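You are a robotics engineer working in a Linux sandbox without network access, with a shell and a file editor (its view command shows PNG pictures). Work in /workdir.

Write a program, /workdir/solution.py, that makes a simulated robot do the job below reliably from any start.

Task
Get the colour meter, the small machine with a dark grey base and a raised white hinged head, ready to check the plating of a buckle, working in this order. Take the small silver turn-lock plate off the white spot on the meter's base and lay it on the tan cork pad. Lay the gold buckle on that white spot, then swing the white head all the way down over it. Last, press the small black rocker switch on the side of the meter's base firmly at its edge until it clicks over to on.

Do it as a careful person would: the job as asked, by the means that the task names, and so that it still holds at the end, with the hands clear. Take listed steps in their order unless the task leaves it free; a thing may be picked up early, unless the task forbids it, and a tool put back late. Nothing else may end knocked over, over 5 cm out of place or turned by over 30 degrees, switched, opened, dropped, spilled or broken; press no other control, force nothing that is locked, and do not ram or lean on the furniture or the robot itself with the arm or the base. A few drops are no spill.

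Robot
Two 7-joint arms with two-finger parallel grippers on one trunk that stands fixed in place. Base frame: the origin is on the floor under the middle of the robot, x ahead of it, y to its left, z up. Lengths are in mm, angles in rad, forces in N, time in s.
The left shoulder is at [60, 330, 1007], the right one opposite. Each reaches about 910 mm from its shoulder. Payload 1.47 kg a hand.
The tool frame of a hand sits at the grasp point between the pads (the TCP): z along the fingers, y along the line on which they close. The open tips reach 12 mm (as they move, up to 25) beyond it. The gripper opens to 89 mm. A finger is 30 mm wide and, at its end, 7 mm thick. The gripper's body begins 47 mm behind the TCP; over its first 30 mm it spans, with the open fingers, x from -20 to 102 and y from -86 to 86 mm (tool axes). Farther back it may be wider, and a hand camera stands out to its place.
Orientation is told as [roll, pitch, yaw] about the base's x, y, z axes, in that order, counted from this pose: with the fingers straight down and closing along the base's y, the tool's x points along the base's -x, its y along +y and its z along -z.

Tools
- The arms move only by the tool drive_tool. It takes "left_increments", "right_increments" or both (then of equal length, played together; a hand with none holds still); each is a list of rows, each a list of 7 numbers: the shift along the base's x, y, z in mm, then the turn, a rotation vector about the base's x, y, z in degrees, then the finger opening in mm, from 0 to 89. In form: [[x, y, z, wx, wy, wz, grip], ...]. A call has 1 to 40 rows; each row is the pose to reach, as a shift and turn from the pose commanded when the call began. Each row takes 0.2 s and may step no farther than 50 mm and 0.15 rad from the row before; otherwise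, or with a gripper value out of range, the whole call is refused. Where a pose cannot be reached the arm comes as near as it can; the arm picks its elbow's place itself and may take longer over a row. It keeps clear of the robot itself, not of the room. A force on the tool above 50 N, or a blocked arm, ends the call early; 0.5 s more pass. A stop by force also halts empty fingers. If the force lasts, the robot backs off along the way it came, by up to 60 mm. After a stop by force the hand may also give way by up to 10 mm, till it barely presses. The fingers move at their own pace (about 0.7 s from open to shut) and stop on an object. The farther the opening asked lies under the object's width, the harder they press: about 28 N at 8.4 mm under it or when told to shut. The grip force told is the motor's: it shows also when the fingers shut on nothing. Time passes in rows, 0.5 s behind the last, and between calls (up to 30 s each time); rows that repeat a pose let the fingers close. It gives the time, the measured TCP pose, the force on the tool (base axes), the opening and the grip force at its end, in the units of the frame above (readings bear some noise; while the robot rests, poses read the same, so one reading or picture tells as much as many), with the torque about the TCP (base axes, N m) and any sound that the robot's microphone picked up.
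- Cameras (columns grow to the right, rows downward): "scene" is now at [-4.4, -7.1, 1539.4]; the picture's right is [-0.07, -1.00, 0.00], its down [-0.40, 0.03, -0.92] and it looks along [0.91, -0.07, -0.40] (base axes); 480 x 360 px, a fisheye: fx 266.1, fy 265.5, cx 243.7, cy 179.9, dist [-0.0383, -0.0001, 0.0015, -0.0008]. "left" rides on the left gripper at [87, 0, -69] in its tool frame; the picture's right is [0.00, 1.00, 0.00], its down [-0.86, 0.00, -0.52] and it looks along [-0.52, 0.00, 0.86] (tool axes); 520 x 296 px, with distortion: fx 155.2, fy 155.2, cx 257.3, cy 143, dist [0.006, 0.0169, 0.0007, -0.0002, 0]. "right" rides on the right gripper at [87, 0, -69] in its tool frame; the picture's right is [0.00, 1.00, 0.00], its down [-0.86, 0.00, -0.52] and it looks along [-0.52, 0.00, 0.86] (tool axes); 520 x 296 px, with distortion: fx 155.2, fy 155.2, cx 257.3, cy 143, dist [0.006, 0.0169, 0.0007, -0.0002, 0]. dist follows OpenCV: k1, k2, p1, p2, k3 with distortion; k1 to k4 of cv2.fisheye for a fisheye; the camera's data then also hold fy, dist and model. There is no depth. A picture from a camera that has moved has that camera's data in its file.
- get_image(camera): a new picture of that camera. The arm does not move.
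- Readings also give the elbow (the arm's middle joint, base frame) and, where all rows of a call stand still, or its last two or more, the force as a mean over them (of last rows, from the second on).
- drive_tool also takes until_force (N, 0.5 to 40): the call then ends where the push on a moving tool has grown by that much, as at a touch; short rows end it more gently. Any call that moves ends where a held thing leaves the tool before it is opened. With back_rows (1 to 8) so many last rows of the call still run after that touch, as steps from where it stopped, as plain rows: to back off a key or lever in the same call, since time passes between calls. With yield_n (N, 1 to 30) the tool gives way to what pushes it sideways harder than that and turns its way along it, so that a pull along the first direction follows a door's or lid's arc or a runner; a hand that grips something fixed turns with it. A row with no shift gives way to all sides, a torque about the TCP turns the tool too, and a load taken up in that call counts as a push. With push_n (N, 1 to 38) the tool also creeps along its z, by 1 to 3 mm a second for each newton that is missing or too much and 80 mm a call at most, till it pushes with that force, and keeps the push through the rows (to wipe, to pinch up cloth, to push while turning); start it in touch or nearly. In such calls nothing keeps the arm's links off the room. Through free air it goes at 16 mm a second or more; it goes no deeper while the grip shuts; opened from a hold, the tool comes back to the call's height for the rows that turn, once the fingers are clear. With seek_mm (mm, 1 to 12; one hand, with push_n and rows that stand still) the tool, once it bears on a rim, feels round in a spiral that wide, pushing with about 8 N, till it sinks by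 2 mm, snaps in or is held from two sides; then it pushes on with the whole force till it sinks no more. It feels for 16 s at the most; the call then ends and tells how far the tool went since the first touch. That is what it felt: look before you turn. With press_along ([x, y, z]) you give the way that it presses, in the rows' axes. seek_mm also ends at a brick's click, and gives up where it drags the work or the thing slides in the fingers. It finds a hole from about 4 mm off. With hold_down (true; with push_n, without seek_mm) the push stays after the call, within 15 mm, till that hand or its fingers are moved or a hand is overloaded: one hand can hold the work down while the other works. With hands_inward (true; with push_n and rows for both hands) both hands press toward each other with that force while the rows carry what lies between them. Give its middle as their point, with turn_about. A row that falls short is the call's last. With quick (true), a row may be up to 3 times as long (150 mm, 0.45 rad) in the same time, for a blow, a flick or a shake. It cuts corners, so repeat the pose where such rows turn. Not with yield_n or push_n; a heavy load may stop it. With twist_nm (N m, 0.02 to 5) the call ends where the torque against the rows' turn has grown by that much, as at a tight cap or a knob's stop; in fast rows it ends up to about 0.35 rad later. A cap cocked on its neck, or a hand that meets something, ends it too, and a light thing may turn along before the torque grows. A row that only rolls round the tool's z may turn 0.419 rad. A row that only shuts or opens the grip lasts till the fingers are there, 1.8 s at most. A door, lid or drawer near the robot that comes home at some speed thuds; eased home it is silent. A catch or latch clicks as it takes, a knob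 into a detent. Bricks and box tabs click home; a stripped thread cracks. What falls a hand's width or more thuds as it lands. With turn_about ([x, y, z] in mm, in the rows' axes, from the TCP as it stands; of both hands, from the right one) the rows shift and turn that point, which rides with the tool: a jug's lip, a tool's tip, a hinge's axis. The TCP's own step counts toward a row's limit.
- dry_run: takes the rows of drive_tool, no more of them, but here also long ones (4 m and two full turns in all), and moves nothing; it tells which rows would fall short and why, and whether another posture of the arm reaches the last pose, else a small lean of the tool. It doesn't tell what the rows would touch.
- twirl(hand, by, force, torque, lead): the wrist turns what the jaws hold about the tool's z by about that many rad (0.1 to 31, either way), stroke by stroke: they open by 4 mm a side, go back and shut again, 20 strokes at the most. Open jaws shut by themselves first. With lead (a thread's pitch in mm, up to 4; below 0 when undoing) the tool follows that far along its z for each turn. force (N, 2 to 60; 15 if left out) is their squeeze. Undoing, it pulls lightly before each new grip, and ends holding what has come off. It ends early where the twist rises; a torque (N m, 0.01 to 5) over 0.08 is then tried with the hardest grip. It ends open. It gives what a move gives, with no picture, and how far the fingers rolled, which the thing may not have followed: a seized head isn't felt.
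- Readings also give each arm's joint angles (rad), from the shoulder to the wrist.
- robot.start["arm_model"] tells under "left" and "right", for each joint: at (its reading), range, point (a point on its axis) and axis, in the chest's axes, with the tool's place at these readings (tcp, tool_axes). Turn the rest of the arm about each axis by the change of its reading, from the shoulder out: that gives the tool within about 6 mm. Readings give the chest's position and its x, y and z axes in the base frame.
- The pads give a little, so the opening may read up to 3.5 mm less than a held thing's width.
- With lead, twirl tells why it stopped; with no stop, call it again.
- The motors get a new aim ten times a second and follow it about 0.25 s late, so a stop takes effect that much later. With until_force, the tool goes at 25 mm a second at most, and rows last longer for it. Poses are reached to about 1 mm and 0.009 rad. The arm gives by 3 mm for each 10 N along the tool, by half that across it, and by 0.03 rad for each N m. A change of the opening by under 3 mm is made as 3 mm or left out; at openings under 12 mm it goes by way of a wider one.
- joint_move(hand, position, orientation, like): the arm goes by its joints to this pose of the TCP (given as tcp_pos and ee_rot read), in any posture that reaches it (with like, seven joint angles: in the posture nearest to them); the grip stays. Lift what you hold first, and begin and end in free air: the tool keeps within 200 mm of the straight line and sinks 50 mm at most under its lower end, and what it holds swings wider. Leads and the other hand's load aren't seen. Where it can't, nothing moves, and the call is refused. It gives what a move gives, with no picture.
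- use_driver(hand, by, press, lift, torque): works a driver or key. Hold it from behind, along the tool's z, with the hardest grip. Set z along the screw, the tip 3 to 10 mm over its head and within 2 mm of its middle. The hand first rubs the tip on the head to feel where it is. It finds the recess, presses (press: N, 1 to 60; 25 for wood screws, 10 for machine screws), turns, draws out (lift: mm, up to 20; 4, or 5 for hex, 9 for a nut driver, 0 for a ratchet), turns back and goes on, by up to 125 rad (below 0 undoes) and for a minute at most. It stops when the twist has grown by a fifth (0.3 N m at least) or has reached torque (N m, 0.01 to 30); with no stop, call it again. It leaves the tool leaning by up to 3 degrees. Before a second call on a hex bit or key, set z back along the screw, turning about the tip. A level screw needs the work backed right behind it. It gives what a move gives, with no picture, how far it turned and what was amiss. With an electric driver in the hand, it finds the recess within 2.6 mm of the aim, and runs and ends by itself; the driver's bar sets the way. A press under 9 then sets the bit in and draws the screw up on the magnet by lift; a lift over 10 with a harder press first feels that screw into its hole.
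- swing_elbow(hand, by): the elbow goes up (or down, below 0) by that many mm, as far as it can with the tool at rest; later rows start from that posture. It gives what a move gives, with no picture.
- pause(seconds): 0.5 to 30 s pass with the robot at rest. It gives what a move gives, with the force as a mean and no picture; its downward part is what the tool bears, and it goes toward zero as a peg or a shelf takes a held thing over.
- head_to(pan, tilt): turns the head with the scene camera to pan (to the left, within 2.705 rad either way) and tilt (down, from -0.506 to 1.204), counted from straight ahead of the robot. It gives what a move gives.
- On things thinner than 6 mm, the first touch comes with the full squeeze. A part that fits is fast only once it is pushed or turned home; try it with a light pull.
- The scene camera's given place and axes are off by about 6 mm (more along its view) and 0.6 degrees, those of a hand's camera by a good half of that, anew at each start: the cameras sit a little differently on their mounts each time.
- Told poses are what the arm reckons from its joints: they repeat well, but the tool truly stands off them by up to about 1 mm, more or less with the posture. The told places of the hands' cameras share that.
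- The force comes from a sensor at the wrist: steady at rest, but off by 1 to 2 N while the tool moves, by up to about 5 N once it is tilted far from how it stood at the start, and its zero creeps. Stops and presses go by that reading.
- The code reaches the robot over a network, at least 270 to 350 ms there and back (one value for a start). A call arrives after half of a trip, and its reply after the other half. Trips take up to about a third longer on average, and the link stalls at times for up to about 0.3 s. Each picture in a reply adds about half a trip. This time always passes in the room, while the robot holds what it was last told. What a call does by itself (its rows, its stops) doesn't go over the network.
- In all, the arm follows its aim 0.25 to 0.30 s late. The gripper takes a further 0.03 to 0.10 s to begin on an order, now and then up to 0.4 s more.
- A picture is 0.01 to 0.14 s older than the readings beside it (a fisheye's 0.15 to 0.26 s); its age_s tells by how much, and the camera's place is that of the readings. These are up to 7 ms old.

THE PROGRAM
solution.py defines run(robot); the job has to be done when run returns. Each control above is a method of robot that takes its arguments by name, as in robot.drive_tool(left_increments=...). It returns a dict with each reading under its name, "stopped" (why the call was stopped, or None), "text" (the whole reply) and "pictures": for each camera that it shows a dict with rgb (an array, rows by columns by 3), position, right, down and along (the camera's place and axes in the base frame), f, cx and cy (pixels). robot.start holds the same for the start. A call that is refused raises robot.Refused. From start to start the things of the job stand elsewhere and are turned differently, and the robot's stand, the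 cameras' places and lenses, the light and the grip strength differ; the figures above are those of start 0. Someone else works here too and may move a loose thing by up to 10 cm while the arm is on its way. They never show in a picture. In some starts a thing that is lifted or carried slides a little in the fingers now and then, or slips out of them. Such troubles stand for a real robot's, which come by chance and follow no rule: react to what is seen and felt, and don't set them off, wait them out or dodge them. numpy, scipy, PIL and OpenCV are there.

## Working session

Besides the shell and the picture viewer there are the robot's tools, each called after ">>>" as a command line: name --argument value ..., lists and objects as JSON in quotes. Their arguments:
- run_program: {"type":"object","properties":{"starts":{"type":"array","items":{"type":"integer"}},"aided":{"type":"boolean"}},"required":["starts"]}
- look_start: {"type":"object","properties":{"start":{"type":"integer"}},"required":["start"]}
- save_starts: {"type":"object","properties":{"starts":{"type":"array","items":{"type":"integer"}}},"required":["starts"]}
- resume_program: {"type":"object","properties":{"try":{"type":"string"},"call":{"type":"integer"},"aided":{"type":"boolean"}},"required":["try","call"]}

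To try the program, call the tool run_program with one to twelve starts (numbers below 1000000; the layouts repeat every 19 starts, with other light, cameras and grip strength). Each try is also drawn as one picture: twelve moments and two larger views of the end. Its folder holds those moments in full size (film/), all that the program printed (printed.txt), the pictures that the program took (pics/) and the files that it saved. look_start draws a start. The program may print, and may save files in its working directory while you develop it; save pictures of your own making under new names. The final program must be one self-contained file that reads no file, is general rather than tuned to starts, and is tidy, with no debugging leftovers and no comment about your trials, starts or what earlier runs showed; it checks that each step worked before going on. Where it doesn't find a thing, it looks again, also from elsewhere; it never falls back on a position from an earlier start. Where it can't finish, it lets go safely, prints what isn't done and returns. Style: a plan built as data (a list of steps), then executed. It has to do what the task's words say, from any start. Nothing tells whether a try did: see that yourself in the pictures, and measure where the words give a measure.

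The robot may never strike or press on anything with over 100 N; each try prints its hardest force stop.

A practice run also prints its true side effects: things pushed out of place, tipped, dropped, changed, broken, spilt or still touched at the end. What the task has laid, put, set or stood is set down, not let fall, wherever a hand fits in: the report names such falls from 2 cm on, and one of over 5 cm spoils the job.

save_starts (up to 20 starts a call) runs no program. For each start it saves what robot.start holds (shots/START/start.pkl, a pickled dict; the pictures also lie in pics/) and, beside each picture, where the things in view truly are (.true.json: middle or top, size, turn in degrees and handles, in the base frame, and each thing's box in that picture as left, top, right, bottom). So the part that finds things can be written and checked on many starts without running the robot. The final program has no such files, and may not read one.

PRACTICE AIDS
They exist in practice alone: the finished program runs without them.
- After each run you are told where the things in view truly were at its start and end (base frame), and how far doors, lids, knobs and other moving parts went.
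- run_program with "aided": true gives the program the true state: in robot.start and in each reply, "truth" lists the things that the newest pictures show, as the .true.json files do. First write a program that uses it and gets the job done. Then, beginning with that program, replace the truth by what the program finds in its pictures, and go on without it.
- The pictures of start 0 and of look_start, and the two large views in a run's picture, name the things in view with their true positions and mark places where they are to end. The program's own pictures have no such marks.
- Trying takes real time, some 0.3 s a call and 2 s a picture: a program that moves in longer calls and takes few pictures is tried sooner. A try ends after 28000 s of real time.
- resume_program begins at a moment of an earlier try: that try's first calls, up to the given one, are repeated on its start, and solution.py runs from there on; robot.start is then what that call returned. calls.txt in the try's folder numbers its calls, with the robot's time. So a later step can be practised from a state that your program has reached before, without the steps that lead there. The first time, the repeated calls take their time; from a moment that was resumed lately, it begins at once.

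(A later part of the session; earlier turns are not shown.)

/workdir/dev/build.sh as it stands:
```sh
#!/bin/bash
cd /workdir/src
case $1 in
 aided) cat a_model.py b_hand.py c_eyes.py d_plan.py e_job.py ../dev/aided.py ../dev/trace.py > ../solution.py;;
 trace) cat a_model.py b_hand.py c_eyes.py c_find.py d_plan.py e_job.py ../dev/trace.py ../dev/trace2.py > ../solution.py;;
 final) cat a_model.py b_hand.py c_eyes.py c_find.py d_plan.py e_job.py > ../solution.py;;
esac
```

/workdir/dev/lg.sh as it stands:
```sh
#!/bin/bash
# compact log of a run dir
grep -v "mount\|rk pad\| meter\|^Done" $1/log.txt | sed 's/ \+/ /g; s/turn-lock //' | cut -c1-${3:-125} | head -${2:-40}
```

```bash
cd /workdir; cat src/d_plan.py
```

```text
# ---------------------------------------------------------------- planning moves

@dataclass(frozen=True)
class Move:
    """A way to a working pose, found free and within reach."""
    hand: Hand
    posture: tuple    # the ready posture to set out from, or None to go on from where the hand is
    way: list         # the poses to pass, in free air
    pose: Pose        # the working pose
    joints: np.ndarray
    stroke: np.ndarray = None    # the push or pull to make from there, if any


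class Planner:
    """Chooses among possible poses those that an arm can reach with the most room to spare."""
    ROOMY = np.array([14, 25])     # gaps to the known things and to clutter that are ample
    EASY, TIGHTEST = 6, 3
    VIEWING_GAP = 35
    SKEWS, WIDE_SKEWS = (0, -7, 7, -14, 14), (0, -14, 14, -28, 28)
    TILTS, WIDE_TILTS = (35, 38, 41, 31, 26), (35, 45, 25, 15, 5, -10, -25)
    OVER_BASE, ONTO_BASE = 6, 12   # the carrying height above the meter's base, from on it and from below
    HOVERS = ((20, 38), (30, 22), (35, 10))
    STAND_OFFS = ((70, 75), (100, 35), (25, 110))

    def __init__(self, workplace):
        self.workplace = workplace
        self.misses = []    # the place and the hand's pose at each try that left a thing where it was

    def gaps(self, pose, ignore=None):
        return np.minimum(self.workplace.clearance(pose, ignore), self.ROOMY)

    def ranked(self, options, ignore=None):
        """Sorts (pose, penalty) options, best first, and leaves out those that do not fit."""
        rated = [(self.gaps(pose, ignore), penalty, pose) for pose, penalty in options]
        rated.sort(key=lambda r: r[1] - r[0] @ (1, 0.3))
        return [pose for gaps, _, pose in rated if gaps[0] >= self.TIGHTEST]

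    def passage(self, hand, joints, start, poses, ignore=None):
        """The joint angles after a way that is nowhere much tighter than at its ends, or None."""
        path = subdivide(start, poses, 20, 8)
        least = np.minimum(self.gaps(start, ignore), self.gaps(poses[-1], ignore)) - (2, 5)
        least[0] = min(least[0], 8)
        return hand.chain.follow(joints, path) if all((self.gaps(pose, ignore) >= least).all() for pose in path) else None

    def moves(self, hands, poses, ways, ignore=None):
        """Yields a move for each of the poses that can be reached by one of its ways."""
        for hand in hands:
            starts = [(posture, *posture) for posture in hand.postures]
            if not hand.parked:
                starts.insert(0, (None, hand.pose, hand.read("joint angles")))
            for pose, (posture, start, joints) in product(poses, starts):
                if hand.chain.follow(joints, subdivide(start, [pose], 60, 20)) is None:
                    continue
                for way in ways(pose):
                    after = self.passage(hand, joints, start, [*way, pose], ignore)
                    if after is not None:
                        yield Move(hand, posture, way, pose, after)
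                        break

    def ways_in(self, pose, normal):
        """Ways that end hovering just short of a pose on a surface."""
        return [[*lead, pose.backed(*hover, normal)] for hover in self.HOVERS
                for lead in [[]] + [[pose.backed(*off)] for off in self.STAND_OFFS]]

    def ways_along(self, pose, short):
        """Ways that come in along the fingers and end short of a pose."""
        end, farther = (pose.shifted(-back * pose.axes[:, 2]) for back in (short, short + 65))
        return [[end], [farther, end], [farther.backed(30, 50), end]]

    def way_back(self, hand):
        """The roomiest way from a working pose to one from which the place can be seen."""
        here = hand.pose
        ways = [[here.backed(*hover), here.backed(*off)] for off, hover in product(self.STAND_OFFS, self.HOVERS)]
        return max(ways, key=lambda way: min(8, *(self.gaps(pose)[0] for pose in subdivide(here, way, 20)[1:])))

    def way_out(self, hand):
        """A way from where the hand is to one of its ready poses."""
        here, joints = hand.pose, hand.read("joint angles")
        for off, (ready, _) in product(((0, 0), *self.STAND_OFFS), hand.postures):
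            way = [here.backed(*off), ready.opened(here.opening)]
            if self.passage(hand, joints, here, way) is not None:
                return way
        return [here.backed(*self.STAND_OFFS[1]), here.backed(160, 100)]

    def view(self, hands, point, swing):
        """A move that shows a point to a hand's camera, by choice from the given side."""
        yaw, options = self.workplace.meter.yaw, []
        for azimuth, tilt, off in product(range(-60, 61, 15), (35, 45), ((45, 75), (110, 90), (180, 110))):
            pose = tips_on(point, attitude(yaw + azimuth, tilt), 60).backed(*off)
            if (self.workplace.in_sight(pose.at + pose.axes @ CAMERA, point)
                    and self.workplace.clearance(pose)[0] > self.VIEWING_GAP):
                options.append((pose, 0.05 * abs(azimuth - swing) + 0.2 * tilt + 0.05 * off[0]))
        ways = lambda pose: [[]] + [[pose.backed(*off)] for off in self.STAND_OFFS]
        return next(self.moves(hands, self.ranked(options), ways), None)

    def reach_for(self, hands, kind, targets):
        """A move to take a thing or to draw it out of a tight place; after a miss the other of the two comes first."""
        place, grasp = self.workplace.things[kind], self.grasp(hands, kind, targets)
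        tight = grasp is None or (self.gaps(grasp.pose, kind)[0] < self.EASY and not place.slope)
        if (tight + len(self.misses_at(place))) % 2:
            return self.drag(hands, kind) or grasp
        return grasp or self.drag(hands, kind)

    def misses_at(self, place):
        return [pose for old, pose in self.misses if place.apart(old) < 20]

    def distrust(self, kind, pose):
        """A penalty for being like the poses that have failed on a thing where it lies."""
        return sum(8 for old in self.misses_at(self.workplace.things[kind]) if np.linalg.norm(pose.turn_from(old)) < 20)

    def grasp(self, hands, kind, targets):
        """A move that puts the open fingers round a thing, from which it can be taken to a target."""
        place, yaw = self.workplace.things[kind], self.workplace.meter.yaw
        now, options = hands[0].pose, []
        skews, tilts, lift = (self.WIDE_SKEWS, self.WIDE_TILTS, 3) if place.slope else (self.SKEWS, self.TILTS, 0)
        for quarter, skew, tilt, short, play in product(range(4), skews, tilts, (0, 7), (12, 8)):
            azimuth = 90 * quarter + skew
            if abs(wrap(place.yaw + azimuth - yaw)) < 100:
                span = np.abs(heading(azimuth + 90)[:2]) @ kind.grip
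                point = (kind.floor + lift) * Z - (short + kind.floor) * heading(azimuth)
                pose = tips_on(point, attitude(azimuth, tilt), span + play)
                pose = Pose(place.to_world(pose.at), place.axes @ pose.axes, pose.opening)
                tips = tip_corners(pose.opening) @ pose.axes.T + pose.at
                if not place.slope or self.workplace.distance(tips, kind).min() > -1:
                    options.append((pose, 0.25 * abs(skew) + 0.1 * abs(tilt - 35) + 0.5 * short - 0.8 * play
                                    + 0.02 * np.linalg.norm(pose.turn_from(now)) + self.distrust(kind, pose)))
        for move in islice(self.moves(hands, self.ranked(options, kind), partial(self.ways_in, normal=place.normal), kind), 16):
            if self.carry(move.hand, move.joints, move.pose, Hold.of(kind, place, move.pose, move.pose.opening), targets):
                return move
        return None

    def carry(self, hand, joints, start, hold, targets):
        """The way on which a held thing is lifted, levelled, and brought to rest on one of the targets."""
        meter = self.workplace.meter
        level = turn_onto(start.axes @ hold.normal, Z) @ start.axes

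        def held_at(point, swing):
            axes = turn(Z, swing) @ level
            return Pose(point - axes @ hold.offset, axes, hold.width)

        azimuth = azimuth_of(-level[:, 0])
        options = [(held_at(target, wrap(meter.yaw + end - azimuth)), 3 * rank + 0.03 * abs(end))
                   for (rank, target), end in product(enumerate(targets), range(-70, 71, 10))]
        cruise = meter.at[2] + (self.OVER_BASE if hold.point(start)[2] > meter.at[2] - 3 else self.ONTO_BASE)
        lifted = hold.point(start) * (1, 1, 0) + cruise * Z
        for end, early in product(self.ranked(options, hold.kind), (0, 1)):
            swing = wrap(azimuth_of(-end.axes[:, 0]) - azimuth)
            if hand.chain.follow(joints, subdivide(start, [held_at(lifted, early * swing), end], 60, 20)) is None:
                continue
            for line in self.carry_lines(lifted, hold.point(end)):
                line[:, 2] = cruise
                run = np.r_[0, np.cumsum(np.linalg.norm(np.diff(line, axis=0), axis=1))] + 1e-6
                way = [held_at(point, swing * max(part, early)) for point, part in zip(line, run / run[-1])] + [end]
                if self.passage(hand, joints, start, way, hold.kind) is not None:
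                    return way
        return None

    def carry_lines(self, origin, target):
        """Lines over the bench between two points, straight or round the front of the meter's head."""
        meter = self.workplace.meter
        a, b = meter.to_local(origin), meter.to_local(target)
        lines = [[a, b]]
        for front in (-25, -50):
            ahead_a, ahead_b = ((min(p[0], front), p[1], 0) for p in (a, b))
            lines += [[a, ahead_a, b], [a, ahead_b, b], [a, ahead_a, ahead_b, b], [a - 12 * X, ahead_a, ahead_b, b]]
        for wide in (-190, 190):
            if max(a[1] * wide, b[1] * wide) > abs(wide) * BASE[1][1]:
                lines.append([a, (-40, wide, 0), b])
        return [meter.to_world(line) for line in lines]

    def way_into_open(self, kind):
        """The shift that brings a thing from a tight place into the open."""
        workplace = self.workplace
        place, meter = workplace.things[kind], workplace.meter
        if place.at[2] > meter.at[2] - 5:
            return (meter.to_world((5, 0, 0)) - place.at) * (1, 1, 0)
        ring = np.array([place.at + 50 * heading(a) for a in range(0, 360, 30)])
        room = np.minimum(workplace.distance(ring + 60 * Z, kind), workplace.clutter_distance(ring))
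        walls = np.minimum(box_distance(meter.to_local(ring), *BASE), -workplace.margin_on_pad(ring))
        return ring[np.argmax(np.min([room + 0.1 * walls, walls, workplace.bench_map.from_edge(ring)], 0))] - place.at

    def foothold(self, kind, axes):
        """The pose with the shut finger tips on a thing's top, up against its knob, and how far inside its rim they reach."""
        place, ahead = self.workplace.things[kind], heading(azimuth_of(axes[:, 2]))
        pose = tips_on(place.to_world(kind.thickness * Z), axes, 0)
        if kind is PLATE:
            knob, backs = place.to_world(KNOB_SHELL) - pose.at, np.arange(40)
            gaps = box_distance((knob + backs[:, None, None] * ahead) @ axes, *SHUT_TIPS).min(1)
            pose = pose.shifted(-backs[gaps < -1].max(initial=0) * ahead)
        end = place.to_local(SHUT_END @ axes.T + pose.at)
        low, high = kind.box()
        return pose, -box_distance(end[end[:, 2] < end[:, 2].min() + 0.5, :2], low[:2], high[:2]).min()

    def drag(self, hands, kind):
        """A move that sets the shut finger tips on a thing in a tight place, to pull it from there."""
        yaw, pull, options = self.workplace.meter.yaw, self.way_into_open(kind), []
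        for azimuth, tilt, roll in product(range(-75, 76, 15), (35, 50, 58, 66, 74), range(-165, 181, 15)):
            pose, depth = self.foothold(kind, attitude(yaw + azimuth, tilt, roll))
            if depth > 3:
                options.append((pose, 0.005 * abs(roll) + 0.01 * abs(azimuth) - 2 * min(depth, 9) + self.distrust(kind, pose)))
        ways = lambda pose: self.ways_along(pose.shifted(6 * Z), 55)
        for move in self.moves(hands, self.ranked(options, kind), ways, kind):
            if self.passage(move.hand, move.joints, move.pose, [move.pose.shifted(pull)], kind) is not None:
                return replace(move, stroke=pull)
        return None

    def head_arc(self, axes, angles):
        """The poses that keep the head's handle bar between the finger tips."""
        bars = self.workplace.meter.to_world([on_head(HANDLE_BAR, angle) for angle in angles])
        return [Pose(bar - 12 * axes[:, 2], axes, 14) for bar in bars]

    def head_grasp(self, hands):
        workplace = self.workplace
        angles = np.linspace(workplace.head_angle, -3, 8)
        for hand, tilt, roll in product(hands, (55, 65, 45), (-90, 90)):
            arc = self.head_arc(attitude(workplace.meter.yaw, tilt, roll * hand.outward), angles)
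            for move in self.moves([hand], [arc[0].opened(40)], lambda pose: self.ways_along(pose, 45), HANDLE):
                if hand.chain.follow(move.joints, subdivide(arc[0], arc[1:], 20)) is not None:
                    return move
        return None

    def rocker_press(self, hands):
        """A move that sets the end edge of the shut fingers across the rocker's raised edge.

        The fingers' edge stands nearly upright, so that the push is level even if the height is a little off.
        """
        meter, options = self.workplace.meter, []
        inward = meter.to_world(Y) - meter.at
        facing, stroke = inward - 0.18 * Z, 20 * inward + 5 * Z
        for azimuth, tilt, flip in product((45, 55), (35, 42, 50), (1, -1)):
            ahead = attitude(meter.yaw + azimuth, tilt)[:, 2]
            edge = np.cross(ahead, facing) / np.linalg.norm(np.cross(ahead, facing))
            outer = np.cross(ahead, edge)
            tcp = meter.to_world(ROCKER_EDGE) - tip_reach(0) * ahead + 7 * outer
            options.append((Pose(tcp - stroke / 2, np.c_[flip * edge, flip * outer, ahead], 0), 0.3 * azimuth))
        ways = lambda pose: [[pose.shifted(up * Z - out * inward), pose.shifted(25 * Z - 10 * inward)]
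                             for out, up in ((10, 25), (40, 70), (90, 90))]
        return next((replace(move, stroke=stroke) for move in self.moves(hands, self.ranked(options), ways)), None)
```

```bash
cd /workdir; cat src/e_job.py
```

```text
# ---------------------------------------------------------------- doing the job

class Job:
    TRIES = 10
    HEAD_VIEWS = ((0, 0.6), (0.45, 0.6), (-0.45, 0.6), (0, 0.9))
    SEARCH_POINTS = [(x, y, 0) for x, y in ((0, 0), (70, 0), (-120, 0), (0, 170), (0, 340), (130, 200), (0, -170), (0, -340), (130, -200))]
    SWINGS = (0, 45, -45)
    TOUCH = 3
    EMPTY = 2          # shut fingers with nothing between them stand nearer than this
    ON_SPOT = 7        # the buckle's middle lies this near to the spot's
    ON_PAD = 22        # the plate's middle lies this far inside the pad's edge

    def __init__(self, robot):
        self.link = Link(robot)
        self.hands = [Hand(self.link, side) for side in ("left", "right")]
        self.workplace = Workplace()
        self.planner = Planner(self.workplace)
        self.eyes = Eyes(self.link, self.workplace)
        self.active = None

    # -- getting about

    def hands_for(self, *points):
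        """Both hands, the one on the points' side of the meter first."""
        side = sum(self.workplace.meter.to_local(point)[1] for point in points)
        return sorted(self.hands, key=lambda hand: -side * hand.outward - 100 * (hand is self.active))

    def withdraw(self):
        if self.active:
            self.active.drive(self.planner.way_out(self.active))
            self.active = None

    def set_out(self, move):
        """Takes a move's way up to its last pose in free air; tells whether the hand got there."""
        if move.posture or move.hand is not self.active:
            self.withdraw()
        if move.posture:
            move.hand.take_posture(*move.posture)
        self.active = move.hand
        return not move.way or move.hand.drive(move.way)

    def back_off(self):
        hand = self.active
        hand.drive(self.planner.way_back(hand))

    def clear_hands(self):
        self.withdraw()
        for hand in self.hands:
            hand.park()

    # -- finding things

    def survey(self, *kinds):
        """Looks over the bench with the scene camera, turning the head while something is missing."""
        self.clear_hands()
        missing = {METER, *kinds}
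        for pan, tilt in self.HEAD_VIEWS:
            self.link.call("head_to", pan=pan, tilt=tilt)
            missing -= self.eyes.survey()
            if not missing:
                return
        if METER in missing:
            raise Unfinished("the colour meter was not found")

    def go_and_view(self, hands, point, swing=0):
        move = self.planner.view(hands, point, swing)
        return bool(move) and self.set_out(move) and move.hand.drive([move.pose])

    def view_meter(self, hands, part=(0, 0, 0)):
        for swing in (0, 30, -30, 0):
            point = self.workplace.meter.to_world(part)
            if self.go_and_view(hands, point, swing) and self.eyes.see_meter(self.active):
                return
            if swing:
                self.survey()
        raise Unfinished("the colour meter was not seen from near by")

    def find(self, kind, hands):
        """Finds a thing with a hand's camera, if need be after a new look over the whole bench."""
        if self.active and self.eyes.see(self.active, kind) or self.look_round(kind, hands):
            return
        self.survey(*{kind} - {PLATE})
        self.view_meter(hands)
        if not self.look_round(kind, hands):
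            raise Unfinished(f"the {kind.name} was not found")

    def look_round(self, kind, hands):
        """Looks for a thing where it was last, wherever something like it shows, and all round the meter."""
        workplace, hunches = self.workplace, []
        known = [workplace.things[kind].at] if kind in workplace.things else []
        around = workplace.support(workplace.meter.to_world(self.SEARCH_POINTS))
        views = [(hands, *view) for view in product(known, self.SWINGS)]
        views += [(self.hands_for(point), point, 0) for point in around]
        while views:
            hunch = self.eyes.hunches.pop(kind, None)
            if hunch and len(hunches) < 3 and all(hunch.apart(old) > 30 for old in hunches):
                hunches.append(hunch)
                views[:0] = [(hands, hunch.at, swing) for swing in self.SWINGS]
            order, point, swing = views.pop(0)
            if self.go_and_view(order, point, swing) and self.eyes.see(self.active, kind, point):
                return True
        return False

    def see_goal(self, goal):
        return self.eyes.see(self.active, PAD) if goal is PAD else self.eyes.see_meter(self.active)

    # -- moving a thing

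    def targets(self, goal):
        """Where a thing may be laid, best first."""
        if goal is not PAD:
            return [self.workplace.meter.to_world(SPOT_MIDDLE * (0.5, 0, 0))]
        pad = self.workplace.things[PAD]
        points = pad.to_world([(0, 0, PAD.height), *product((-28, 28), (-13, 13), [PAD.height])])
        return [points[0], *sorted(points[1:], key=np.linalg.norm)[:2]]

    def lies_on(self, kind, goal):
        place = self.workplace.things[kind]
        if place.slope:
            return False
        if goal is PAD:
            return self.workplace.margin_on_pad(place.at) > self.ON_PAD
        return place.apart(Place(self.targets(SPOT)[0])) < self.ON_SPOT

    def lay(self, kind, goal):
        """Lays a thing on the pad or on the spot, taking it up anew till it is seen there."""
        workplace = self.workplace
        hands = self.hands_for(*(workplace.things.get(thing, workplace.meter).at for thing in (kind, goal)))
        self.view_meter(hands)
        if goal is PAD:
            self.find(PAD, hands)
        for _ in range(self.TRIES):
            self.find(kind, hands)
            if self.lies_on(kind, goal):
                return
            hands = self.hands_for(workplace.things[kind].at, self.targets(goal)[0])
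            move = self.hover_over(hands, kind, goal)
            attempt = workplace.things[kind], move.pose
            if move.stroke is not None:
                self.drag(move, kind)
            elif self.take(move, kind):
                attempt = None
                if self.carry(move.hand, kind, goal):
                    self.set_down(move.hand, kind)
            if attempt:
                self.planner.misses.append(attempt)
            self.back_off()
            self.see_goal(goal)
        self.find(kind, hands)
        if not self.lies_on(kind, goal):
            raise Unfinished(f"the {kind.name} could not be laid in its place")

    def hover_over(self, hands, kind, goal):
        """Follows a thing till a hand hovers just short of it; gives the move that the hand is on."""
        for _ in range(self.TRIES):
            move, before = self.planner.reach_for(hands, kind, self.targets(goal)), self.workplace.things[kind]
            if move is None:
                break
            arrived = self.set_out(move)
            if arrived and before.slope:    # from close above, a leaning thing mirrors the bench and shows poorly
                return move
            if not (arrived and self.eyes.confirm(move.hand, kind)):
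                self.back_off()
                self.find(kind, [move.hand])
                continue
            now = self.workplace.things[kind]
            pose = move.pose.shifted(now.at - before.at)
            if (now.apart(before) < 5 and abs(wrap(now.yaw - before.yaw, 180)) < 8 and not now.slope
                    and self.planner.gaps(pose, kind)[0] >= self.planner.TIGHTEST - 1):
                return replace(move, pose=pose)
        raise Unfinished(f"no hand could be brought to the {kind.name}")

    def touch_down(self, move, place):
        """Lowers the finger tips till they touch; tells whether they are about where the move has them."""
        hand, pose = move.hand, move.pose
        if hand.feel(pose.shifted(9 * place.normal), self.TOUCH, 25):
            return False
        return hand.feel(pose.shifted(-9 * place.normal), self.TOUCH) or place.slope > 0

    def take(self, move, kind):
        """Sets the finger tips down round a thing and grips it; tells whether it is held."""
        hand, place = move.hand, self.workplace.things[kind]
        if not self.touch_down(move, place):
            return False
        higher = hand.pose.at[2] - move.pose.at[2]
        hand.drive([hand.pose.shifted(0.8 * place.normal)])
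        width = hand.grip(0)
        if not min(kind.grip) - 7 < width < np.hypot(*kind.grip) + 2:
            hand.grip(move.pose.opening)
            return False
        if not place.slope:
            self.eyes.note_felt_height(higher)
        hand.holding = Hold.of(kind, self.workplace.things[kind], hand.pose, width)
        return True

    def drag(self, move, kind):
        """Draws a thing into the open under the shut finger tips, slowly at first so that they settle on it."""
        hand, place = move.hand, self.workplace.things[kind]
        hand.feel(move.pose.shifted(6 * Z), self.TOUCH, 25)
        if place.apart(hand.pose) < place.apart(move.pose) + 10 and hand.feel(hand.pose.shifted(-16 * Z), self.TOUCH):
            stroke = [hand.pose.shifted(part * move.stroke) for part in (*np.linspace(0, 0.12, 12), 1)]
            hand.drive(stroke, 4, push_n=4, press_along=[0, 0, -1])
            hand.drive([hand.pose.backed(6, 8)])
            self.workplace.things[kind] = Place(self.workplace.support(place.at + move.stroke), place.yaw)

    def still_held(self, hand):
        """Tells whether the fingers hold their thing, and notes where it is or was last."""
        hold = hand.holding
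        self.workplace.things[hold.kind] = Place(self.workplace.support(hold.point(hand.pose)))
        if hand.read("width") < self.EMPTY:
            hand.holding = None
        return hand.holding is not None

    def carry(self, hand, kind, goal):
        """Carries the held thing low till it hangs over its goal, looking for the goal on arrival."""
        for _ in range(self.TRIES):
            targets, start = self.targets(goal), hand.pose.opened(hand.holding.width)
            way = self.planner.carry(hand, hand.read("joint angles"), start, hand.holding, targets)
            if way is None:
                break
            arrived = hand.drive([pose.opened(0) for pose in way[:-1]], 20)
            if not self.still_held(hand):
                return False
            self.see_goal(goal)
            if arrived and np.linalg.norm(self.targets(goal)[0] - targets[0]) < (10 if goal is PAD else 3):
                break
        return True

    def set_down(self, hand, kind):
        """Lowers the held thing till it rests, and lets go."""
        self.still_held(hand)
        hold, pose = hand.holding, hand.pose
        if hold:
            above_bench = hold.point(pose)[2] - self.workplace.bench_height
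            hand.feel(pose.shifted(-(above_bench + 10) * Z), self.TOUCH)
            hand.drive([hand.pose.shifted(0.5 * Z)])
            hand.grip(hold.width + 14)
            hand.holding = None

    # -- working the meter

    def lower_head(self):
        """Takes the head's handle loosely between the fingers and leads it down till it rests."""
        workplace, planner = self.workplace, self.planner
        hands = self.hands_for(workplace.meter.at)
        for _ in range(3):
            move = planner.head_grasp(hands)
            if move is None:
                raise Unfinished("the head's handle is out of reach")
            hand, axes = move.hand, move.pose.axes
            if self.set_out(move) and not hand.feel(move.pose, 5, 5):
                hand.grip(14)
                hand.drive(planner.head_arc(axes, np.linspace(workplace.head_angle, 12, 12)), 8, until_force=12)
                if not self.link.reading["stopped"]:
                    hand.drive(planner.head_arc(axes, (8, 4, 0, -4)), 2, until_force=4)
                hand.grip(40)
            hand.drive([hand.pose.shifted(-60 * axes[:, 2])])
            self.eyes.see_head(hand)
            if workplace.head_angle < 6:
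                return
        raise Unfinished("the head is not all the way down")

    def switch_on(self):
        """Presses the rocker's raised edge till it clicks, but not so hard that the meter slides."""
        hands = self.hands_for(self.workplace.meter.to_world(-200 * Y))
        for force in (5, 7, 10):
            self.view_meter(hands[:1], (-50, BASE[0][1], 0))
            move = self.planner.rocker_press(hands[:1])
            if move is None:
                raise Unfinished("the rocker switch is out of reach")
            hand = move.hand
            if self.set_out(move) and not hand.feel(move.pose, self.TOUCH, 5):
                self.link.heard.clear()
                hand.feel(move.pose.shifted(move.stroke), force, 1)
                hand.drive([move.pose])
            clicked = any("click" in sound for sound in self.link.heard)
            hand.drive(move.way[::-1])
            if clicked:
                return
        raise Unfinished("the rocker switch did not click")

    def let_go(self):
        """Sets down whatever is held and takes the hands away."""
        for hand in self.hands:
            if hand.holding:
                self.set_down(hand, hand.holding.kind)
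                self.back_off()
        self.clear_hands()


PLAN = [
    ("find the meter, the pad and the buckle", Job.survey, (PAD, BUCKLE)),
    ("lay the turn-lock plate on the cork pad", Job.lay, (PLATE, PAD)),
    ("lay the buckle on the white spot", Job.lay, (BUCKLE, SPOT)),
    ("swing the head down over the buckle", Job.lower_head, ()),
    ("press the rocker switch on", Job.switch_on, ()),
    ("take the hands clear", Job.clear_hands, ()),
]


def run(robot):
    job = Job(robot)
    for index, (description, step, arguments) in enumerate(PLAN):
        try:
            step(job, *arguments)
        except (Unfinished, robot.Refused) as trouble:
            print(f"Stopped: {trouble}. Not done: " + "; ".join(entry[0] for entry in PLAN[index:]) + ".")
            job.let_go()
            return
        print(f"Done: {description}.")
```

```bash
cd /workdir; dev/build.sh trace; cat dev/trace.py dev/trace2.py; cat dev/sum.sh; ls runs | tail -8
```

```text
_call = Link.call
def _traced(self, name, **a):
    r = _call(self, name, **a)
    if name != 'get_image':
        side = a.get('hand') or ('left' if 'left_increments' in a else 'right')
        extra = ' REACH' if 'out of reach' in r['text'] else ''
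        rows = a.get(side + '_increments')
        open('trace.txt', 'a').write(f"{r['time']:.1f} {name} {side} n={len(rows) if rows else ''} uf={a.get('until_force','')} p={r[side+'_tcp_pos']} r={r[side+'_ee_rot']} F={r[side+'_ft_force']} w={r[side+'_width']} q={r[side+'_joint angles']} {r.get('heard') or ''} {r['stopped'] or ''}{extra}\n")
        if extra or r.get('heard') or (r['stopped'] and 'as much as was asked' not in r['stopped']): print('  !!', r['time'], name, side, r['stopped'], r.get('heard'), extra)
    return r
Link.call = _traced
def _wrap(cls, name, show):
    f = getattr(cls, name)
    def g(self, *a, **k):
        import time
        t = time.process_time(); r = f(self, *a, **k); print('  ', name, show(self, r, *a), f'{time.process_time()-t:.1f}s'); return r
    setattr(cls, name, g)
def _mv(s, m, *a):
    if m is None: return 'NONE'
    z = m.pose.axes[:, 2]
    return f"{m.hand.side} {'' if m.posture is None else 'posture%+.0f' % m.posture[1][6]} az {np.degrees(np.arctan2(z[1], z[0])):.0f} tilt {np.degrees(np.arccos(-z[2])):.0f} roll {np.degrees(np.arctan2(-m.pose.axes[2,1],-m.pose.axes[2,0])):.0f} w {m.pose.opening:.0f} way {len(m.way)} gaps {s.gaps(m.pose, a[1] if len(a) > 1 and isinstance(a[1], Kind) else None).round()}"
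_wrap(Planner, 'grasp', _mv); _wrap(Planner, 'drag', _mv)


import pickle, time
def print(*a): open('log.txt', 'a').write(' '.join(map(str, a)) + '\n')
_fits, _T, _n = [], {}, [0]
_best_fit = best_fit
def best_fit(*a, **k):
    r = _best_fit(*a, **k); _fits.append(r); return r
def _picture(self, camera):
    r = self.call("get_image", camera=camera); _n[0] += 1
    _T.update({t['name']: t for t in r.get('truth') or []})
    pickle.dump({'pic': r['pictures'][camera], 'truth': r.get('truth'), 'state': {k: v for k, v in self.reading.items() if k not in ('pictures', 'arm_model', 'truth')}}, open(f'{_n[0]:02d}_{camera}.pkl', 'wb'))
    return r['pictures'][camera]
Link.picture = _picture
def _true(name):
    t = _T.get(name)
    if not t: return None
    if name == METER: return Place(np.array(t['centre']) * [1, 1, 0] - 40 * heading(t['yaw'] + 90) + 1025 * Z, t['yaw'] + 90)
    return Place(np.array([*t['centre'][:2], t['foot_top_z'][0]]), t['yaw'])
def _tell(e, name, fit):
    p, sc = fit; t = _true(name)
    if p is None: return f'{name}: none'
    where = p.at if name == METER else e.workplace.meter.to_local(p.at)
    return f"{name[-6:]}: {sc:.2f} at {where.round().astype(int)} {p.yaw:.0f}" + (f" slope {p.slope:.0f} up {p.uphill:.0f}" if p.slope else '') + (f" err {(p.at - t.at).round().astype(int)} {wrap(p.yaw - t.yaw, 180):.0f}" + (f" TILT {_T[name]['tilt']}" if _T[name].get('tilt') else '') if t else '')
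def _eyes(name, show):
    f = getattr(Eyes, name)
    def g(self, *a):
        _fits.clear(); t = time.process_time(); r = f(self, *a)
        print(f"  [{_n[0]}] t={self.link.reading['time']} {'' if r or r is None else 'MISS '}{show(self, *a)} ({time.process_time() - t:.1f}s)"); return r
    setattr(Eyes, name, g)
np.set_printoptions(suppress=True)
_eyes('survey', lambda e: ' | '.join(_tell(e, n, f) for n, f in zip((METER, PAD.name, BUCKLE.name), _fits)))
_eyes('see_meter', lambda e, h: h.side + ' ' + _tell(e, METER, _fits[-1]))
_eyes('see', lambda e, h, k, near=None: h.side + ' ' + (_tell(e, k.name, max(_fits, key=lambda f: f[1] - .05 * bool(f[0] and f[0].slope))) if _fits else k.name))
_eyes('see_head', lambda e, h: f"head {e.workplace.head_angle} true {_T.get('colour meter head', {}).get('now')}")
_eyes('note_felt_height', lambda e, z: f"felt {z:.1f} -> {e.workplace.bench_height:.1f}")
_eyes('find_mount_error', lambda e, side, *a: f"mount {side} {np.round(e.mount_errors.get(side, np.nan), 1)}")
#!/bin/bash
# one line per run: counts of misses, drags, slips, grasps, stops
for d in "$@"; do f=$d/log.txt; echo "$(basename $d) pics $(grep -c '^  \[' $f) miss $(grep -c MISS $f) grasp $(grep -c '^   grasp' $f) drag $(grep -c '^   drag' $f) slip $(grep -c 'left the tool' $f) reach $(grep -c REACH $f) tilt $(grep -c TILT $f) done $(grep -c ^Done $f) $(grep Stopped $f | cut -c1-70)"; done
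030_start79
031_start77
032_start80
032_start81
032_start82
032_start83
032_start84
032_start85
```

>>> run_program --starts '[86,87,88,89,90,91,92,93]'

```text
start 86: the program ran to its end; ended at 172 s after 69 calls; force stops 0; side effects: none; picture: runs/033_start86/film.png
truly, at the start (base frame, mm): turn-lock plate middle [635.0, 50.0, 1033.0], turned -90.0 degrees; cork pad middle [697.0, -169.0, 1004.0], turned 16.0 degrees; buckle middle [622.0, 302.0, 1002.0], turned -19.0 degrees; colour meter stage top [635.0, 50.0, 1025.0], turned -180.0 degrees; colour meter head middle [701.0, 50.0, 1148.0], turned to 64.5 degrees (shut 0.0, open 65.0)
truly, at the end (base frame, mm): turn-lock plate middle [696.0, -173.0, 1016.0], turned -87.0 degrees; cork pad middle [697.0, -169.0, 1004.0], turned 16.0 degrees; buckle middle [633.0, 47.0, 1027.0], turned -41.0 degrees; colour meter stage top [635.0, 50.0, 1025.0], turned -180.0 degrees; colour meter head middle [662.0, 50.0, 1077.0], turned to 1.9 degrees (shut 0.0, open 65.0); colour meter switch middle [680.0, -26.0, 1013.0], turned to 7.0 degrees (shut -7.0, open 7.0)
truly, parts that move: colour meter head turns from 0 (shut) to 65 (open) degrees: 64.5 at the start, 1.9 to 64.5 on the way, 1.9 at the end; counting scale tare key slides from 0 (shut) to 2 (open) mm: -0 at the start, -0 to -0 on the way, -0 at the end; sample key slides from 0 (shut) to 2 (open) mm: -0 at the start, -0 to -0 on the way, -0 at the end; colour meter switch turns from -7 (shut) to 7 (open) degrees: -7 at the start, -7 to 7 on the way, 7 at the end; counting scale pan slides from -2 (shut) to 12 (open) mm: 0.5 at the start, 0.5 to 0.5 on the way, 0.5 at the end

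start 87: the program ran to its end; ended at 159 s after 67 calls; force stops 0; side effects: none; picture: runs/033_start87/film.png
truly, at the start (base frame, mm): turn-lock plate middle [685.0, 50.0, 1033.0], turned -90.0 degrees; cork pad middle [676.0, -293.0, 1004.0], turned -166.0 degrees; buckle middle [701.0, 217.0, 1002.0], turned -70.0 degrees; colour meter stage top [685.0, 50.0, 1025.0], turned 180.0 degrees; colour meter head middle [751.0, 50.0, 1148.0], turned to 64.5 degrees (shut 0.0, open 65.0)
truly, at the end (base frame, mm): turn-lock plate middle [679.0, -293.0, 1016.0], turned -104.0 degrees; cork pad middle [676.0, -293.0, 1004.0], turned -166.0 degrees; buckle middle [681.0, 50.0, 1027.0], turned -91.0 degrees; colour meter stage top [685.0, 51.0, 1025.0], turned -180.0 degrees; colour meter head middle [712.0, 51.0, 1077.0], turned to 1.8 degrees (shut 0.0, open 65.0); colour meter switch middle [730.0, -25.0, 1013.0], turned to 7.0 degrees (shut -7.0, open 7.0)
truly, parts that move: colour meter head turns from 0 (shut) to 65 (open) degrees: 64.5 at the start, 1.8 to 64.5 on the way, 1.8 at the end; counting scale tare key slides from 0 (shut) to 2 (open) mm: -0 at the start, -0 to -0 on the way, -0 at the end; sample key slides from 0 (shut) to 2 (open) mm: -0 at the start, -0 to -0 on the way, -0 at the end; colour meter switch turns from -7 (shut) to 7 (open) degrees: -7 at the start, -7 to 7 on the way, 7 at the end

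start 88: the program ran to its end; ended at 174 s after 69 calls; force stops 0; side effects: none; picture: runs/033_start88/film.png
truly, at the start (base frame, mm): turn-lock plate middle [685.0, 0.0, 1033.0], turned -90.0 degrees; cork pad middle [790.0, -159.0, 1004.0], turned -92.0 degrees; buckle middle [575.0, 315.0, 1002.0], turned -19.0 degrees; colour meter stage top [685.0, 0.0, 1025.0], turned 180.0 degrees; colour meter head middle [751.0, 0.0, 1148.0], turned to 64.5 degrees (shut 0.0, open 65.0)
truly, at the end (base frame, mm): turn-lock plate middle [792.0, -161.0, 1016.0], turned -91.0 degrees; cork pad middle [790.0, -159.0, 1004.0], turned -92.0 degrees; buckle middle [682.0, -1.0, 1027.0], turned -40.0 degrees; colour meter head middle [712.0, 0.0, 1077.0], turned to 2.0 degrees (shut 0.0, open 65.0); colour meter switch middle [730.0, -76.0, 1013.0], turned to 7.0 degrees (shut -7.0, open 7.0)
truly, parts that move: colour meter head turns from 0 (shut) to 65 (open) degrees: 64.5 at the start, 2 to 64.5 on the way, 2 at the end; counting scale tare key slides from 0 (shut) to 2 (open) mm: -0 at the start, -0 to -0 on the way, -0 at the end; sample key slides from 0 (shut) to 2 (open) mm: -0 at the start, -0 to -0 on the way, -0 at the end; colour meter switch turns from -7 (shut) to 7 (open) degrees: -7 at the start, -7 to 7 on the way, 7 at the end; counting scale pan slides from -2 (shut) to 12 (open) mm: 0.5 at the start, 0.5 to 0.5 on the way, 0.5 at the end

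start 89: the program ran to its end; ended at 176 s after 69 calls; force stops 0; side effects: none; picture: runs/033_start89/film.png
truly, at the start (base frame, mm): turn-lock plate middle [635.0, 50.0, 1033.0], turned -90.0 degrees; cork pad middle [703.0, -264.0, 1004.0], turned -143.0 degrees; buckle middle [734.0, 379.0, 1002.0], turned 139.0 degrees; colour meter stage top [635.0, 50.0, 1025.0], turned -180.0 degrees; colour meter head middle [701.0, 50.0, 1148.0], turned to 64.5 degrees (shut 0.0, open 65.0)
truly, at the end (base frame, mm): turn-lock plate middle [704.0, -265.0, 1016.0], turned -90.0 degrees; cork pad middle [703.0, -264.0, 1004.0], turned -143.0 degrees; buckle middle [633.0, 49.0, 1027.0], turned 93.0 degrees; colour meter stage top [635.0, 50.0, 1025.0], turned -180.0 degrees; colour meter head middle [662.0, 50.0, 1077.0], turned to 1.9 degrees (shut 0.0, open 65.0); colour meter switch middle [680.0, -26.0, 1013.0], turned to 7.0 degrees (shut -7.0, open 7.0)
truly, parts that move: colour meter head turns from 0 (shut) to 65 (open) degrees: 64.5 at the start, 1.9 to 64.5 on the way, 1.9 at the end; counting scale tare key slides from 0 (shut) to 2 (open) mm: -0 at the start, -0 to -0 on the way, -0 at the end; sample key slides from 0 (shut) to 2 (open) mm: -0 at the start, -0 to -0 on the way, -0 at the end; colour meter switch turns from -7 (shut) to 7 (open) degrees: -7 at the start, -7 to 7 on the way, 7 at the end; counting scale pan slides from -2 (shut) to 12 (open) mm: 0.5 at the start, 0.5 to 0.5 on the way, 0.5 at the end

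start 90: the program ran to its end; ended at 180 s after 69 calls; force stops 0; side effects: none; picture: runs/033_start90/film.png
truly, at the start (base frame, mm): turn-lock plate middle [685.0, 100.0, 1033.0], turned -90.0 degrees; cork pad middle [716.0, -202.0, 1004.0], turned 6.0 degrees; buckle middle [565.0, 587.0, 1002.0], turned -78.0 degrees; colour meter stage top [685.0, 100.0, 1025.0], turned -180.0 degrees; colour meter head middle [751.0, 100.0, 1148.0], turned to 64.5 degrees (shut 0.0, open 65.0)
truly, at the end (base frame, mm): turn-lock plate middle [717.0, -199.0, 1016.0], turned -91.0 degrees; cork pad middle [716.0, -202.0, 1004.0], turned 6.0 degrees; buckle middle [682.0, 101.0, 1027.0], turned -130.0 degrees; colour meter stage top [685.0, 100.0, 1025.0], turned 180.0 degrees; colour meter head middle [712.0, 100.0, 1077.0], turned to 1.8 degrees (shut 0.0, open 65.0); colour meter switch middle [730.0, 24.0, 1013.0], turned to 7.0 degrees (shut -7.0, open 7.0)
truly, parts that move: colour meter head turns from 0 (shut) to 65 (open) degrees: 64.5 at the start, 1.8 to 64.5 on the way, 1.8 at the end; counting scale tare key slides from 0 (shut) to 2 (open) mm: -0 at the start, -0 to -0 on the way, -0 at the end; sample key slides from 0 (shut) to 2 (open) mm: -0 at the start, -0 to -0 on the way, -0 at the end; colour meter switch turns from -7 (shut) to 7 (open) degrees: -7 at the start, -7 to 7 on the way, 7 at the end; counting scale pan slides from -2 (shut) to 12 (open) mm: 0.5 at the start, 0.5 to 0.5 on the way, 0.5 at the end

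start 91: the program ran to its end; ended at 151 s after 67 calls; force stops 0; side effects: none; picture: runs/033_start91/film.png
truly, at the start (base frame, mm): turn-lock plate middle [635.0, 50.0, 1033.0], turned -90.0 degrees; cork pad middle [744.0, -117.0, 1004.0], turned 40.0 degrees; buckle middle [517.0, 238.0, 1002.0], turned 22.0 degrees; colour meter stage top [635.0, 50.0, 1025.0], turned -180.0 degrees; colour meter head middle [701.0, 50.0, 1148.0], turned to 64.5 degrees (shut 0.0, open 65.0)
truly, at the end (base frame, mm): turn-lock plate middle [750.0, -124.0, 1016.0], turned -91.0 degrees; cork pad middle [744.0, -117.0, 1004.0], turned 40.0 degrees; buckle middle [633.0, 50.0, 1027.0], turned 3.0 degrees; colour meter stage top [635.0, 50.0, 1025.0], turned 180.0 degrees; colour meter head middle [661.0, 50.0, 1077.0], turned to 2.0 degrees (shut 0.0, open 65.0); colour meter switch middle [680.0, -26.0, 1013.0], turned to 7.0 degrees (shut -7.0, open 7.0)
truly, parts that move: colour meter head turns from 0 (shut) to 65 (open) degrees: 64.5 at the start, 2 to 64.5 on the way, 2 at the end; counting scale tare key slides from 0 (shut) to 2 (open) mm: -0 at the start, -0 to -0 on the way, -0 at the end; sample key slides from 0 (shut) to 2 (open) mm: -0 at the start, -0 to -0 on the way, -0 at the end; colour meter switch turns from -7 (shut) to 7 (open) degrees: -7 at the start, -7 to 7 on the way, 7 at the end

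start 92: the program ran to its end; ended at 188 s after 76 calls; force stops 0; side effects: none; picture: runs/033_start92/film.png
truly, at the start (base frame, mm): turn-lock plate middle [635.0, 50.0, 1033.0], turned -90.0 degrees; cork pad middle [781.0, -260.0, 1004.0], turned 146.0 degrees; buckle middle [698.0, 224.0, 1002.0], turned 19.0 degrees; colour meter stage top [635.0, 50.0, 1025.0], turned -180.0 degrees; colour meter head middle [701.0, 50.0, 1148.0], turned to 64.5 degrees (shut 0.0, open 65.0)
truly, at the end (base frame, mm): turn-lock plate middle [778.0, -261.0, 1016.0], turned -90.0 degrees; cork pad middle [781.0, -260.0, 1004.0], turned 146.0 degrees; buckle middle [634.0, 50.0, 1027.0], turned -1.0 degrees; colour meter head middle [662.0, 50.0, 1077.0], turned to 2.0 degrees (shut 0.0, open 65.0); colour meter switch middle [680.0, -26.0, 1013.0], turned to 7.0 degrees (shut -7.0, open 7.0)
truly, parts that move: colour meter head turns from 0 (shut) to 65 (open) degrees: 64.5 at the start, 2 to 64.5 on the way, 2 at the end; counting scale tare key slides from 0 (shut) to 2 (open) mm: -0 at the start, -0 to -0 on the way, -0 at the end; sample key slides from 0 (shut) to 2 (open) mm: -0 at the start, -0 to -0 on the way, -0 at the end; colour meter switch turns from -7 (shut) to 7 (open) degrees: -7 at the start, -7 to 7 on the way, 7 at the end

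start 93: the program ran to its end; ended at 178 s after 69 calls; force stops 0; side effects: none; picture: runs/033_start93/film.png
truly, at the start (base frame, mm): turn-lock plate middle [685.0, 0.0, 1033.0], turned -90.0 degrees; cork pad middle [823.0, -252.0, 1004.0], turned 91.0 degrees; buckle middle [668.0, 346.0, 1002.0], turned -35.0 degrees; colour meter stage top [685.0, 0.0, 1025.0], turned 180.0 degrees; colour meter head middle [751.0, 0.0, 1148.0], turned to 64.5 degrees (shut 0.0, open 65.0)
truly, at the end (base frame, mm): cork pad middle [823.0, -252.0, 1004.0], turned 91.0 degrees; buckle middle [684.0, -1.0, 1027.0], turned -41.0 degrees; colour meter head middle [712.0, 0.0, 1077.0], turned to 2.0 degrees (shut 0.0, open 65.0); colour meter switch middle [730.0, -76.0, 1013.0], turned to 7.0 degrees (shut -7.0, open 7.0)
truly, parts that move: colour meter head turns from 0 (shut) to 65 (open) degrees: 64.5 at the start, 2 to 64.5 on the way, 2 at the end; counting scale tare key slides from 0 (shut) to 2 (open) mm: -0 at the start, -0 to -0 on the way, -0 at the end; sample key slides from 0 (shut) to 2 (open) mm: -0 at the start, -0 to -0 on the way, -0 at the end; colour meter switch turns from -7 (shut) to 7 (open) degrees: -7 at the start, -7 to 7 on the way, 7 at the end; counting scale pan slides from -2 (shut) to 12 (open) mm: 0.5 at the start, 0.5 to 0.5 on the way, 0.5 at the end
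```

```bash
cd /workdir; dev/sum.sh runs/033*; dev/lg.sh runs/033_start93 60 190; cat dev/t14.py; cat dev/drops.py; cat dev/ev.py
```

```text
033_start86 pics 21 miss 0 grasp 3 drag 0 slip 0 reach 0 tilt 0 done 6 
033_start87 pics 22 miss 2 grasp 2 drag 0 slip 0 reach 0 tilt 0 done 6 
033_start88 pics 21 miss 1 grasp 2 drag 0 slip 0 reach 0 tilt 0 done 6 
033_start89 pics 21 miss 1 grasp 2 drag 0 slip 0 reach 0 tilt 0 done 6 
033_start90 pics 21 miss 1 grasp 2 drag 0 slip 0 reach 0 tilt 0 done 6 
033_start91 pics 22 miss 1 grasp 3 drag 0 slip 0 reach 0 tilt 0 done 6 
033_start92 pics 25 miss 2 grasp 4 drag 1 slip 0 reach 0 tilt 0 done 6 
033_start93 pics 21 miss 1 grasp 2 drag 0 slip 0 reach 0 tilt 0 done 6 
 [4] t=16.2 right plate: 1.17 at [3 0 0] 90 (0.7s)
 grasp right az -0 tilt 35 roll -0 w 33 way 1 gaps [14. 25.] 0.3s
 [5] t=20.6 right plate: 1.20 at [1 0 0] 90 (0.7s)
 [5] t=28.7 felt 0.0 -> 1000.5 (0.0s)
 [8] t=42.4 right plate: 0.90 at [ 132 -251 -17] 89 (0.8s)
 [10] t=54.8 MISS left buckle: 0.06 at [ 87 258 -25] 95 (0.3s)
 [11] t=71.0 left buckle: 1.08 at [-20 347 -25] 146 (0.7s)
 grasp left az -34 tilt 35 roll -0 w 49 way 1 gaps [12. 25.] 0.3s
 [12] t=74.1 left buckle: 1.15 at [-19 346 -25] 146 (0.6s)
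 [12] t=82.5 felt 0.4 -> 1001.0 (0.0s)
 [15] t=96.1 left buckle: 1.01 at [-2 0 0] 140 (0.6s)
 [16] t=136.5 head 1.5 true None (0.1s)
 !! 164.5 drive_tool right stopped in row 21 (right hand): the force on the tool changed by as much as was asked; the commanded pose now lies on the row's line, as far along as the tool got 
from ev import *
import re
def cases():
    out=[]
    for r in sorted(glob.glob('/workdir/runs/0[23]*')):
        lg=open(r+'/log.txt').read() if glob.glob(r+'/log.txt') else ''
        if not re.search(r'TILT (9\d|1\d\d)',lg): continue
        for f in sorted(glob.glob(r+'/*t.pkl')):
            d=L(f); t=d['T'].get('turn-lock plate')
            if t and t.get('tilt',0)>=90:
                P=s.Picture(d['pic']); c=np.array(t['centre'])
                if np.linalg.norm(c-P.eye)<300 and P.shows(c[None])[0] and not any(o['f'][:12]==d['f'][:12] and np.linalg.norm(np.array(o['pic']['position'])-P.eye)<15 for o in out): out.append(d)
    return out
if __name__=='__main__':
    C=cases(); o=[]
    for d in C:
        t=d['T']['turn-lock plate']; P=s.Picture(d['pic']); im=np.ascontiguousarray(draw(P,[],np.array(t['centre']),32,3))
        cv2.putText(im,f"{d['f'][9:14]} {t['tilt']}",(2,12),0,.4,(0,255,0),1); o.append(im)
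    print(len(o),{d['f'][:11]:{k:v for k,v in d['T']['turn-lock plate'].items() if k in('centre','yaw','tilt','foot_top_z')} for d in C})
    o=o[:48]
    while len(o)%8: o.append(o[0]*0)
    cv2.imwrite('/workdir/pics/z.png',np.vstack([np.hstack(o[i:i+8]) for i in range(0,len(o),8)]))

_carry, _left = Job.carry, {PLATE: NP, BUCKLE: NB}
_rng = []
def _drop(self, hand, kind, goal):
    if not _rng: _rng.append(np.random.default_rng(int(abs(sum(self.link.robot.start['left_tcp_pos'])) * 100)))
    rng, w = _rng[0], self.workplace
    if _left[kind] <= 0: return _carry(self, hand, kind, goal)
    _left[kind] -= 1
    side = -1 if kind is PLATE else 1
    if kind is PLATE and rng.random() < PADP:
        p = w.things[PAD]; d = (w.meter.at - p.at) * [1, 1, 0]; d = turn(Z, rng.uniform(-25, 25)) @ d / np.linalg.norm(d); off = rng.uniform(-2, 16)
        pts = p.at + np.arange(120)[:, None] * d; t = pts[np.argmin(abs(w.margin_on_pad(pts) + off))] + 8 * Z; tag = f'pad {off:.0f}'
    else:
        off, x = rng.uniform(1, 19), rng.uniform(-30, 45); t = w.meter.to_world((x, side * (70 + off), 0)); tag = f'x {x:.0f} off {off:.0f}'
    start = hand.pose.opened(hand.holding.width); origin = start.at + start.axes @ hand.holding.offset
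    way = self.planner.carry(hand, hand.read('joint angles'), start, hand.holding, [t])
    if way is None: print('no way', tag); return _carry(self, hand, kind, goal)
    hand.drive([p.opened(0) for p in way[:-1]], 20)
    if self.still_held(hand):
        hand.grip(hand.holding.width + 12); hand.holding = None
    print('DROP', kind.name, tag)
    return False
Job.carry = _drop
Job.TRIES = 16
PLAN = PLAN[:NS]
import glob,pickle,time,sys,types,numpy as np,cv2
np.set_printoptions(precision=2,suppress=True,linewidth=200)
src=''.join(open('/workdir/src/'+f).read() for f in('a_model.py','b_hand.py','c_eyes.py','c_find.py','d_plan.py','e_job.py'))
s=types.ModuleType('s'); sys.modules['s']=s; exec(compile(src,'all','exec'),s.__dict__)
from scipy.spatial.transform import Rotation as Rot
def L(f):
    d=pickle.load(open(f,'rb')); d['T']={t['name']:t for t in d.get('truth') or []}; d['f']=f.split('runs/')[-1]
    st=d['state']; p=d['pic']
    if p['model']!='fisheye':
        d['side']=h=min(('left','right'),key=lambda h:abs(np.linalg.norm(np.array(st[h+'_tcp_pos'])-p['position'])-111))
        d['pose']=s.Pose(np.array(st[h+'_tcp_pos']),Rot.from_euler('xyz',st[h+'_ee_rot']).as_matrix()@s.FINGERS_DOWN,st[h+'_width'])
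    return d
def place(t): return s.Place(np.array([*t['centre'][:2],t['foot_top_z'][0]]),t['yaw'])
def meter(d): return s.Place(np.array(d['T']['colour meter stage']['top']),0.)
def draw(P,cues,c,r,k=5):
    uv=P.pixels(c[None])[0]; im=cv2.resize(cv2.getRectSubPix(np.ascontiguousarray(P.shot['rgb'][...,::-1]),(2*r,int(1.4*r)),tuple(map(float,uv))),None,fx=k,fy=k,interpolation=cv2.INTER_CUBIC)
    for cue in cues:
        for q in (P.pixels(cue.points)-uv+[r,int(1.4*r)/2])*k: cv2.circle(im,tuple(map(int,q)),1,(0,0,255) if cue.map=='edges' else (0,255,0) if cue.weight>0 else (255,0,0),-1)
    return im[::-1,::-1] if P.shot['model']!='fisheye' else im
def sheet(o,n):
    while len(o)%n: o.append(o[0]*0)
    cv2.imwrite('/workdir/pics/z.png',np.vstack([np.hstack(o[i:i+n]) for i in range(0,len(o),n)]))
```

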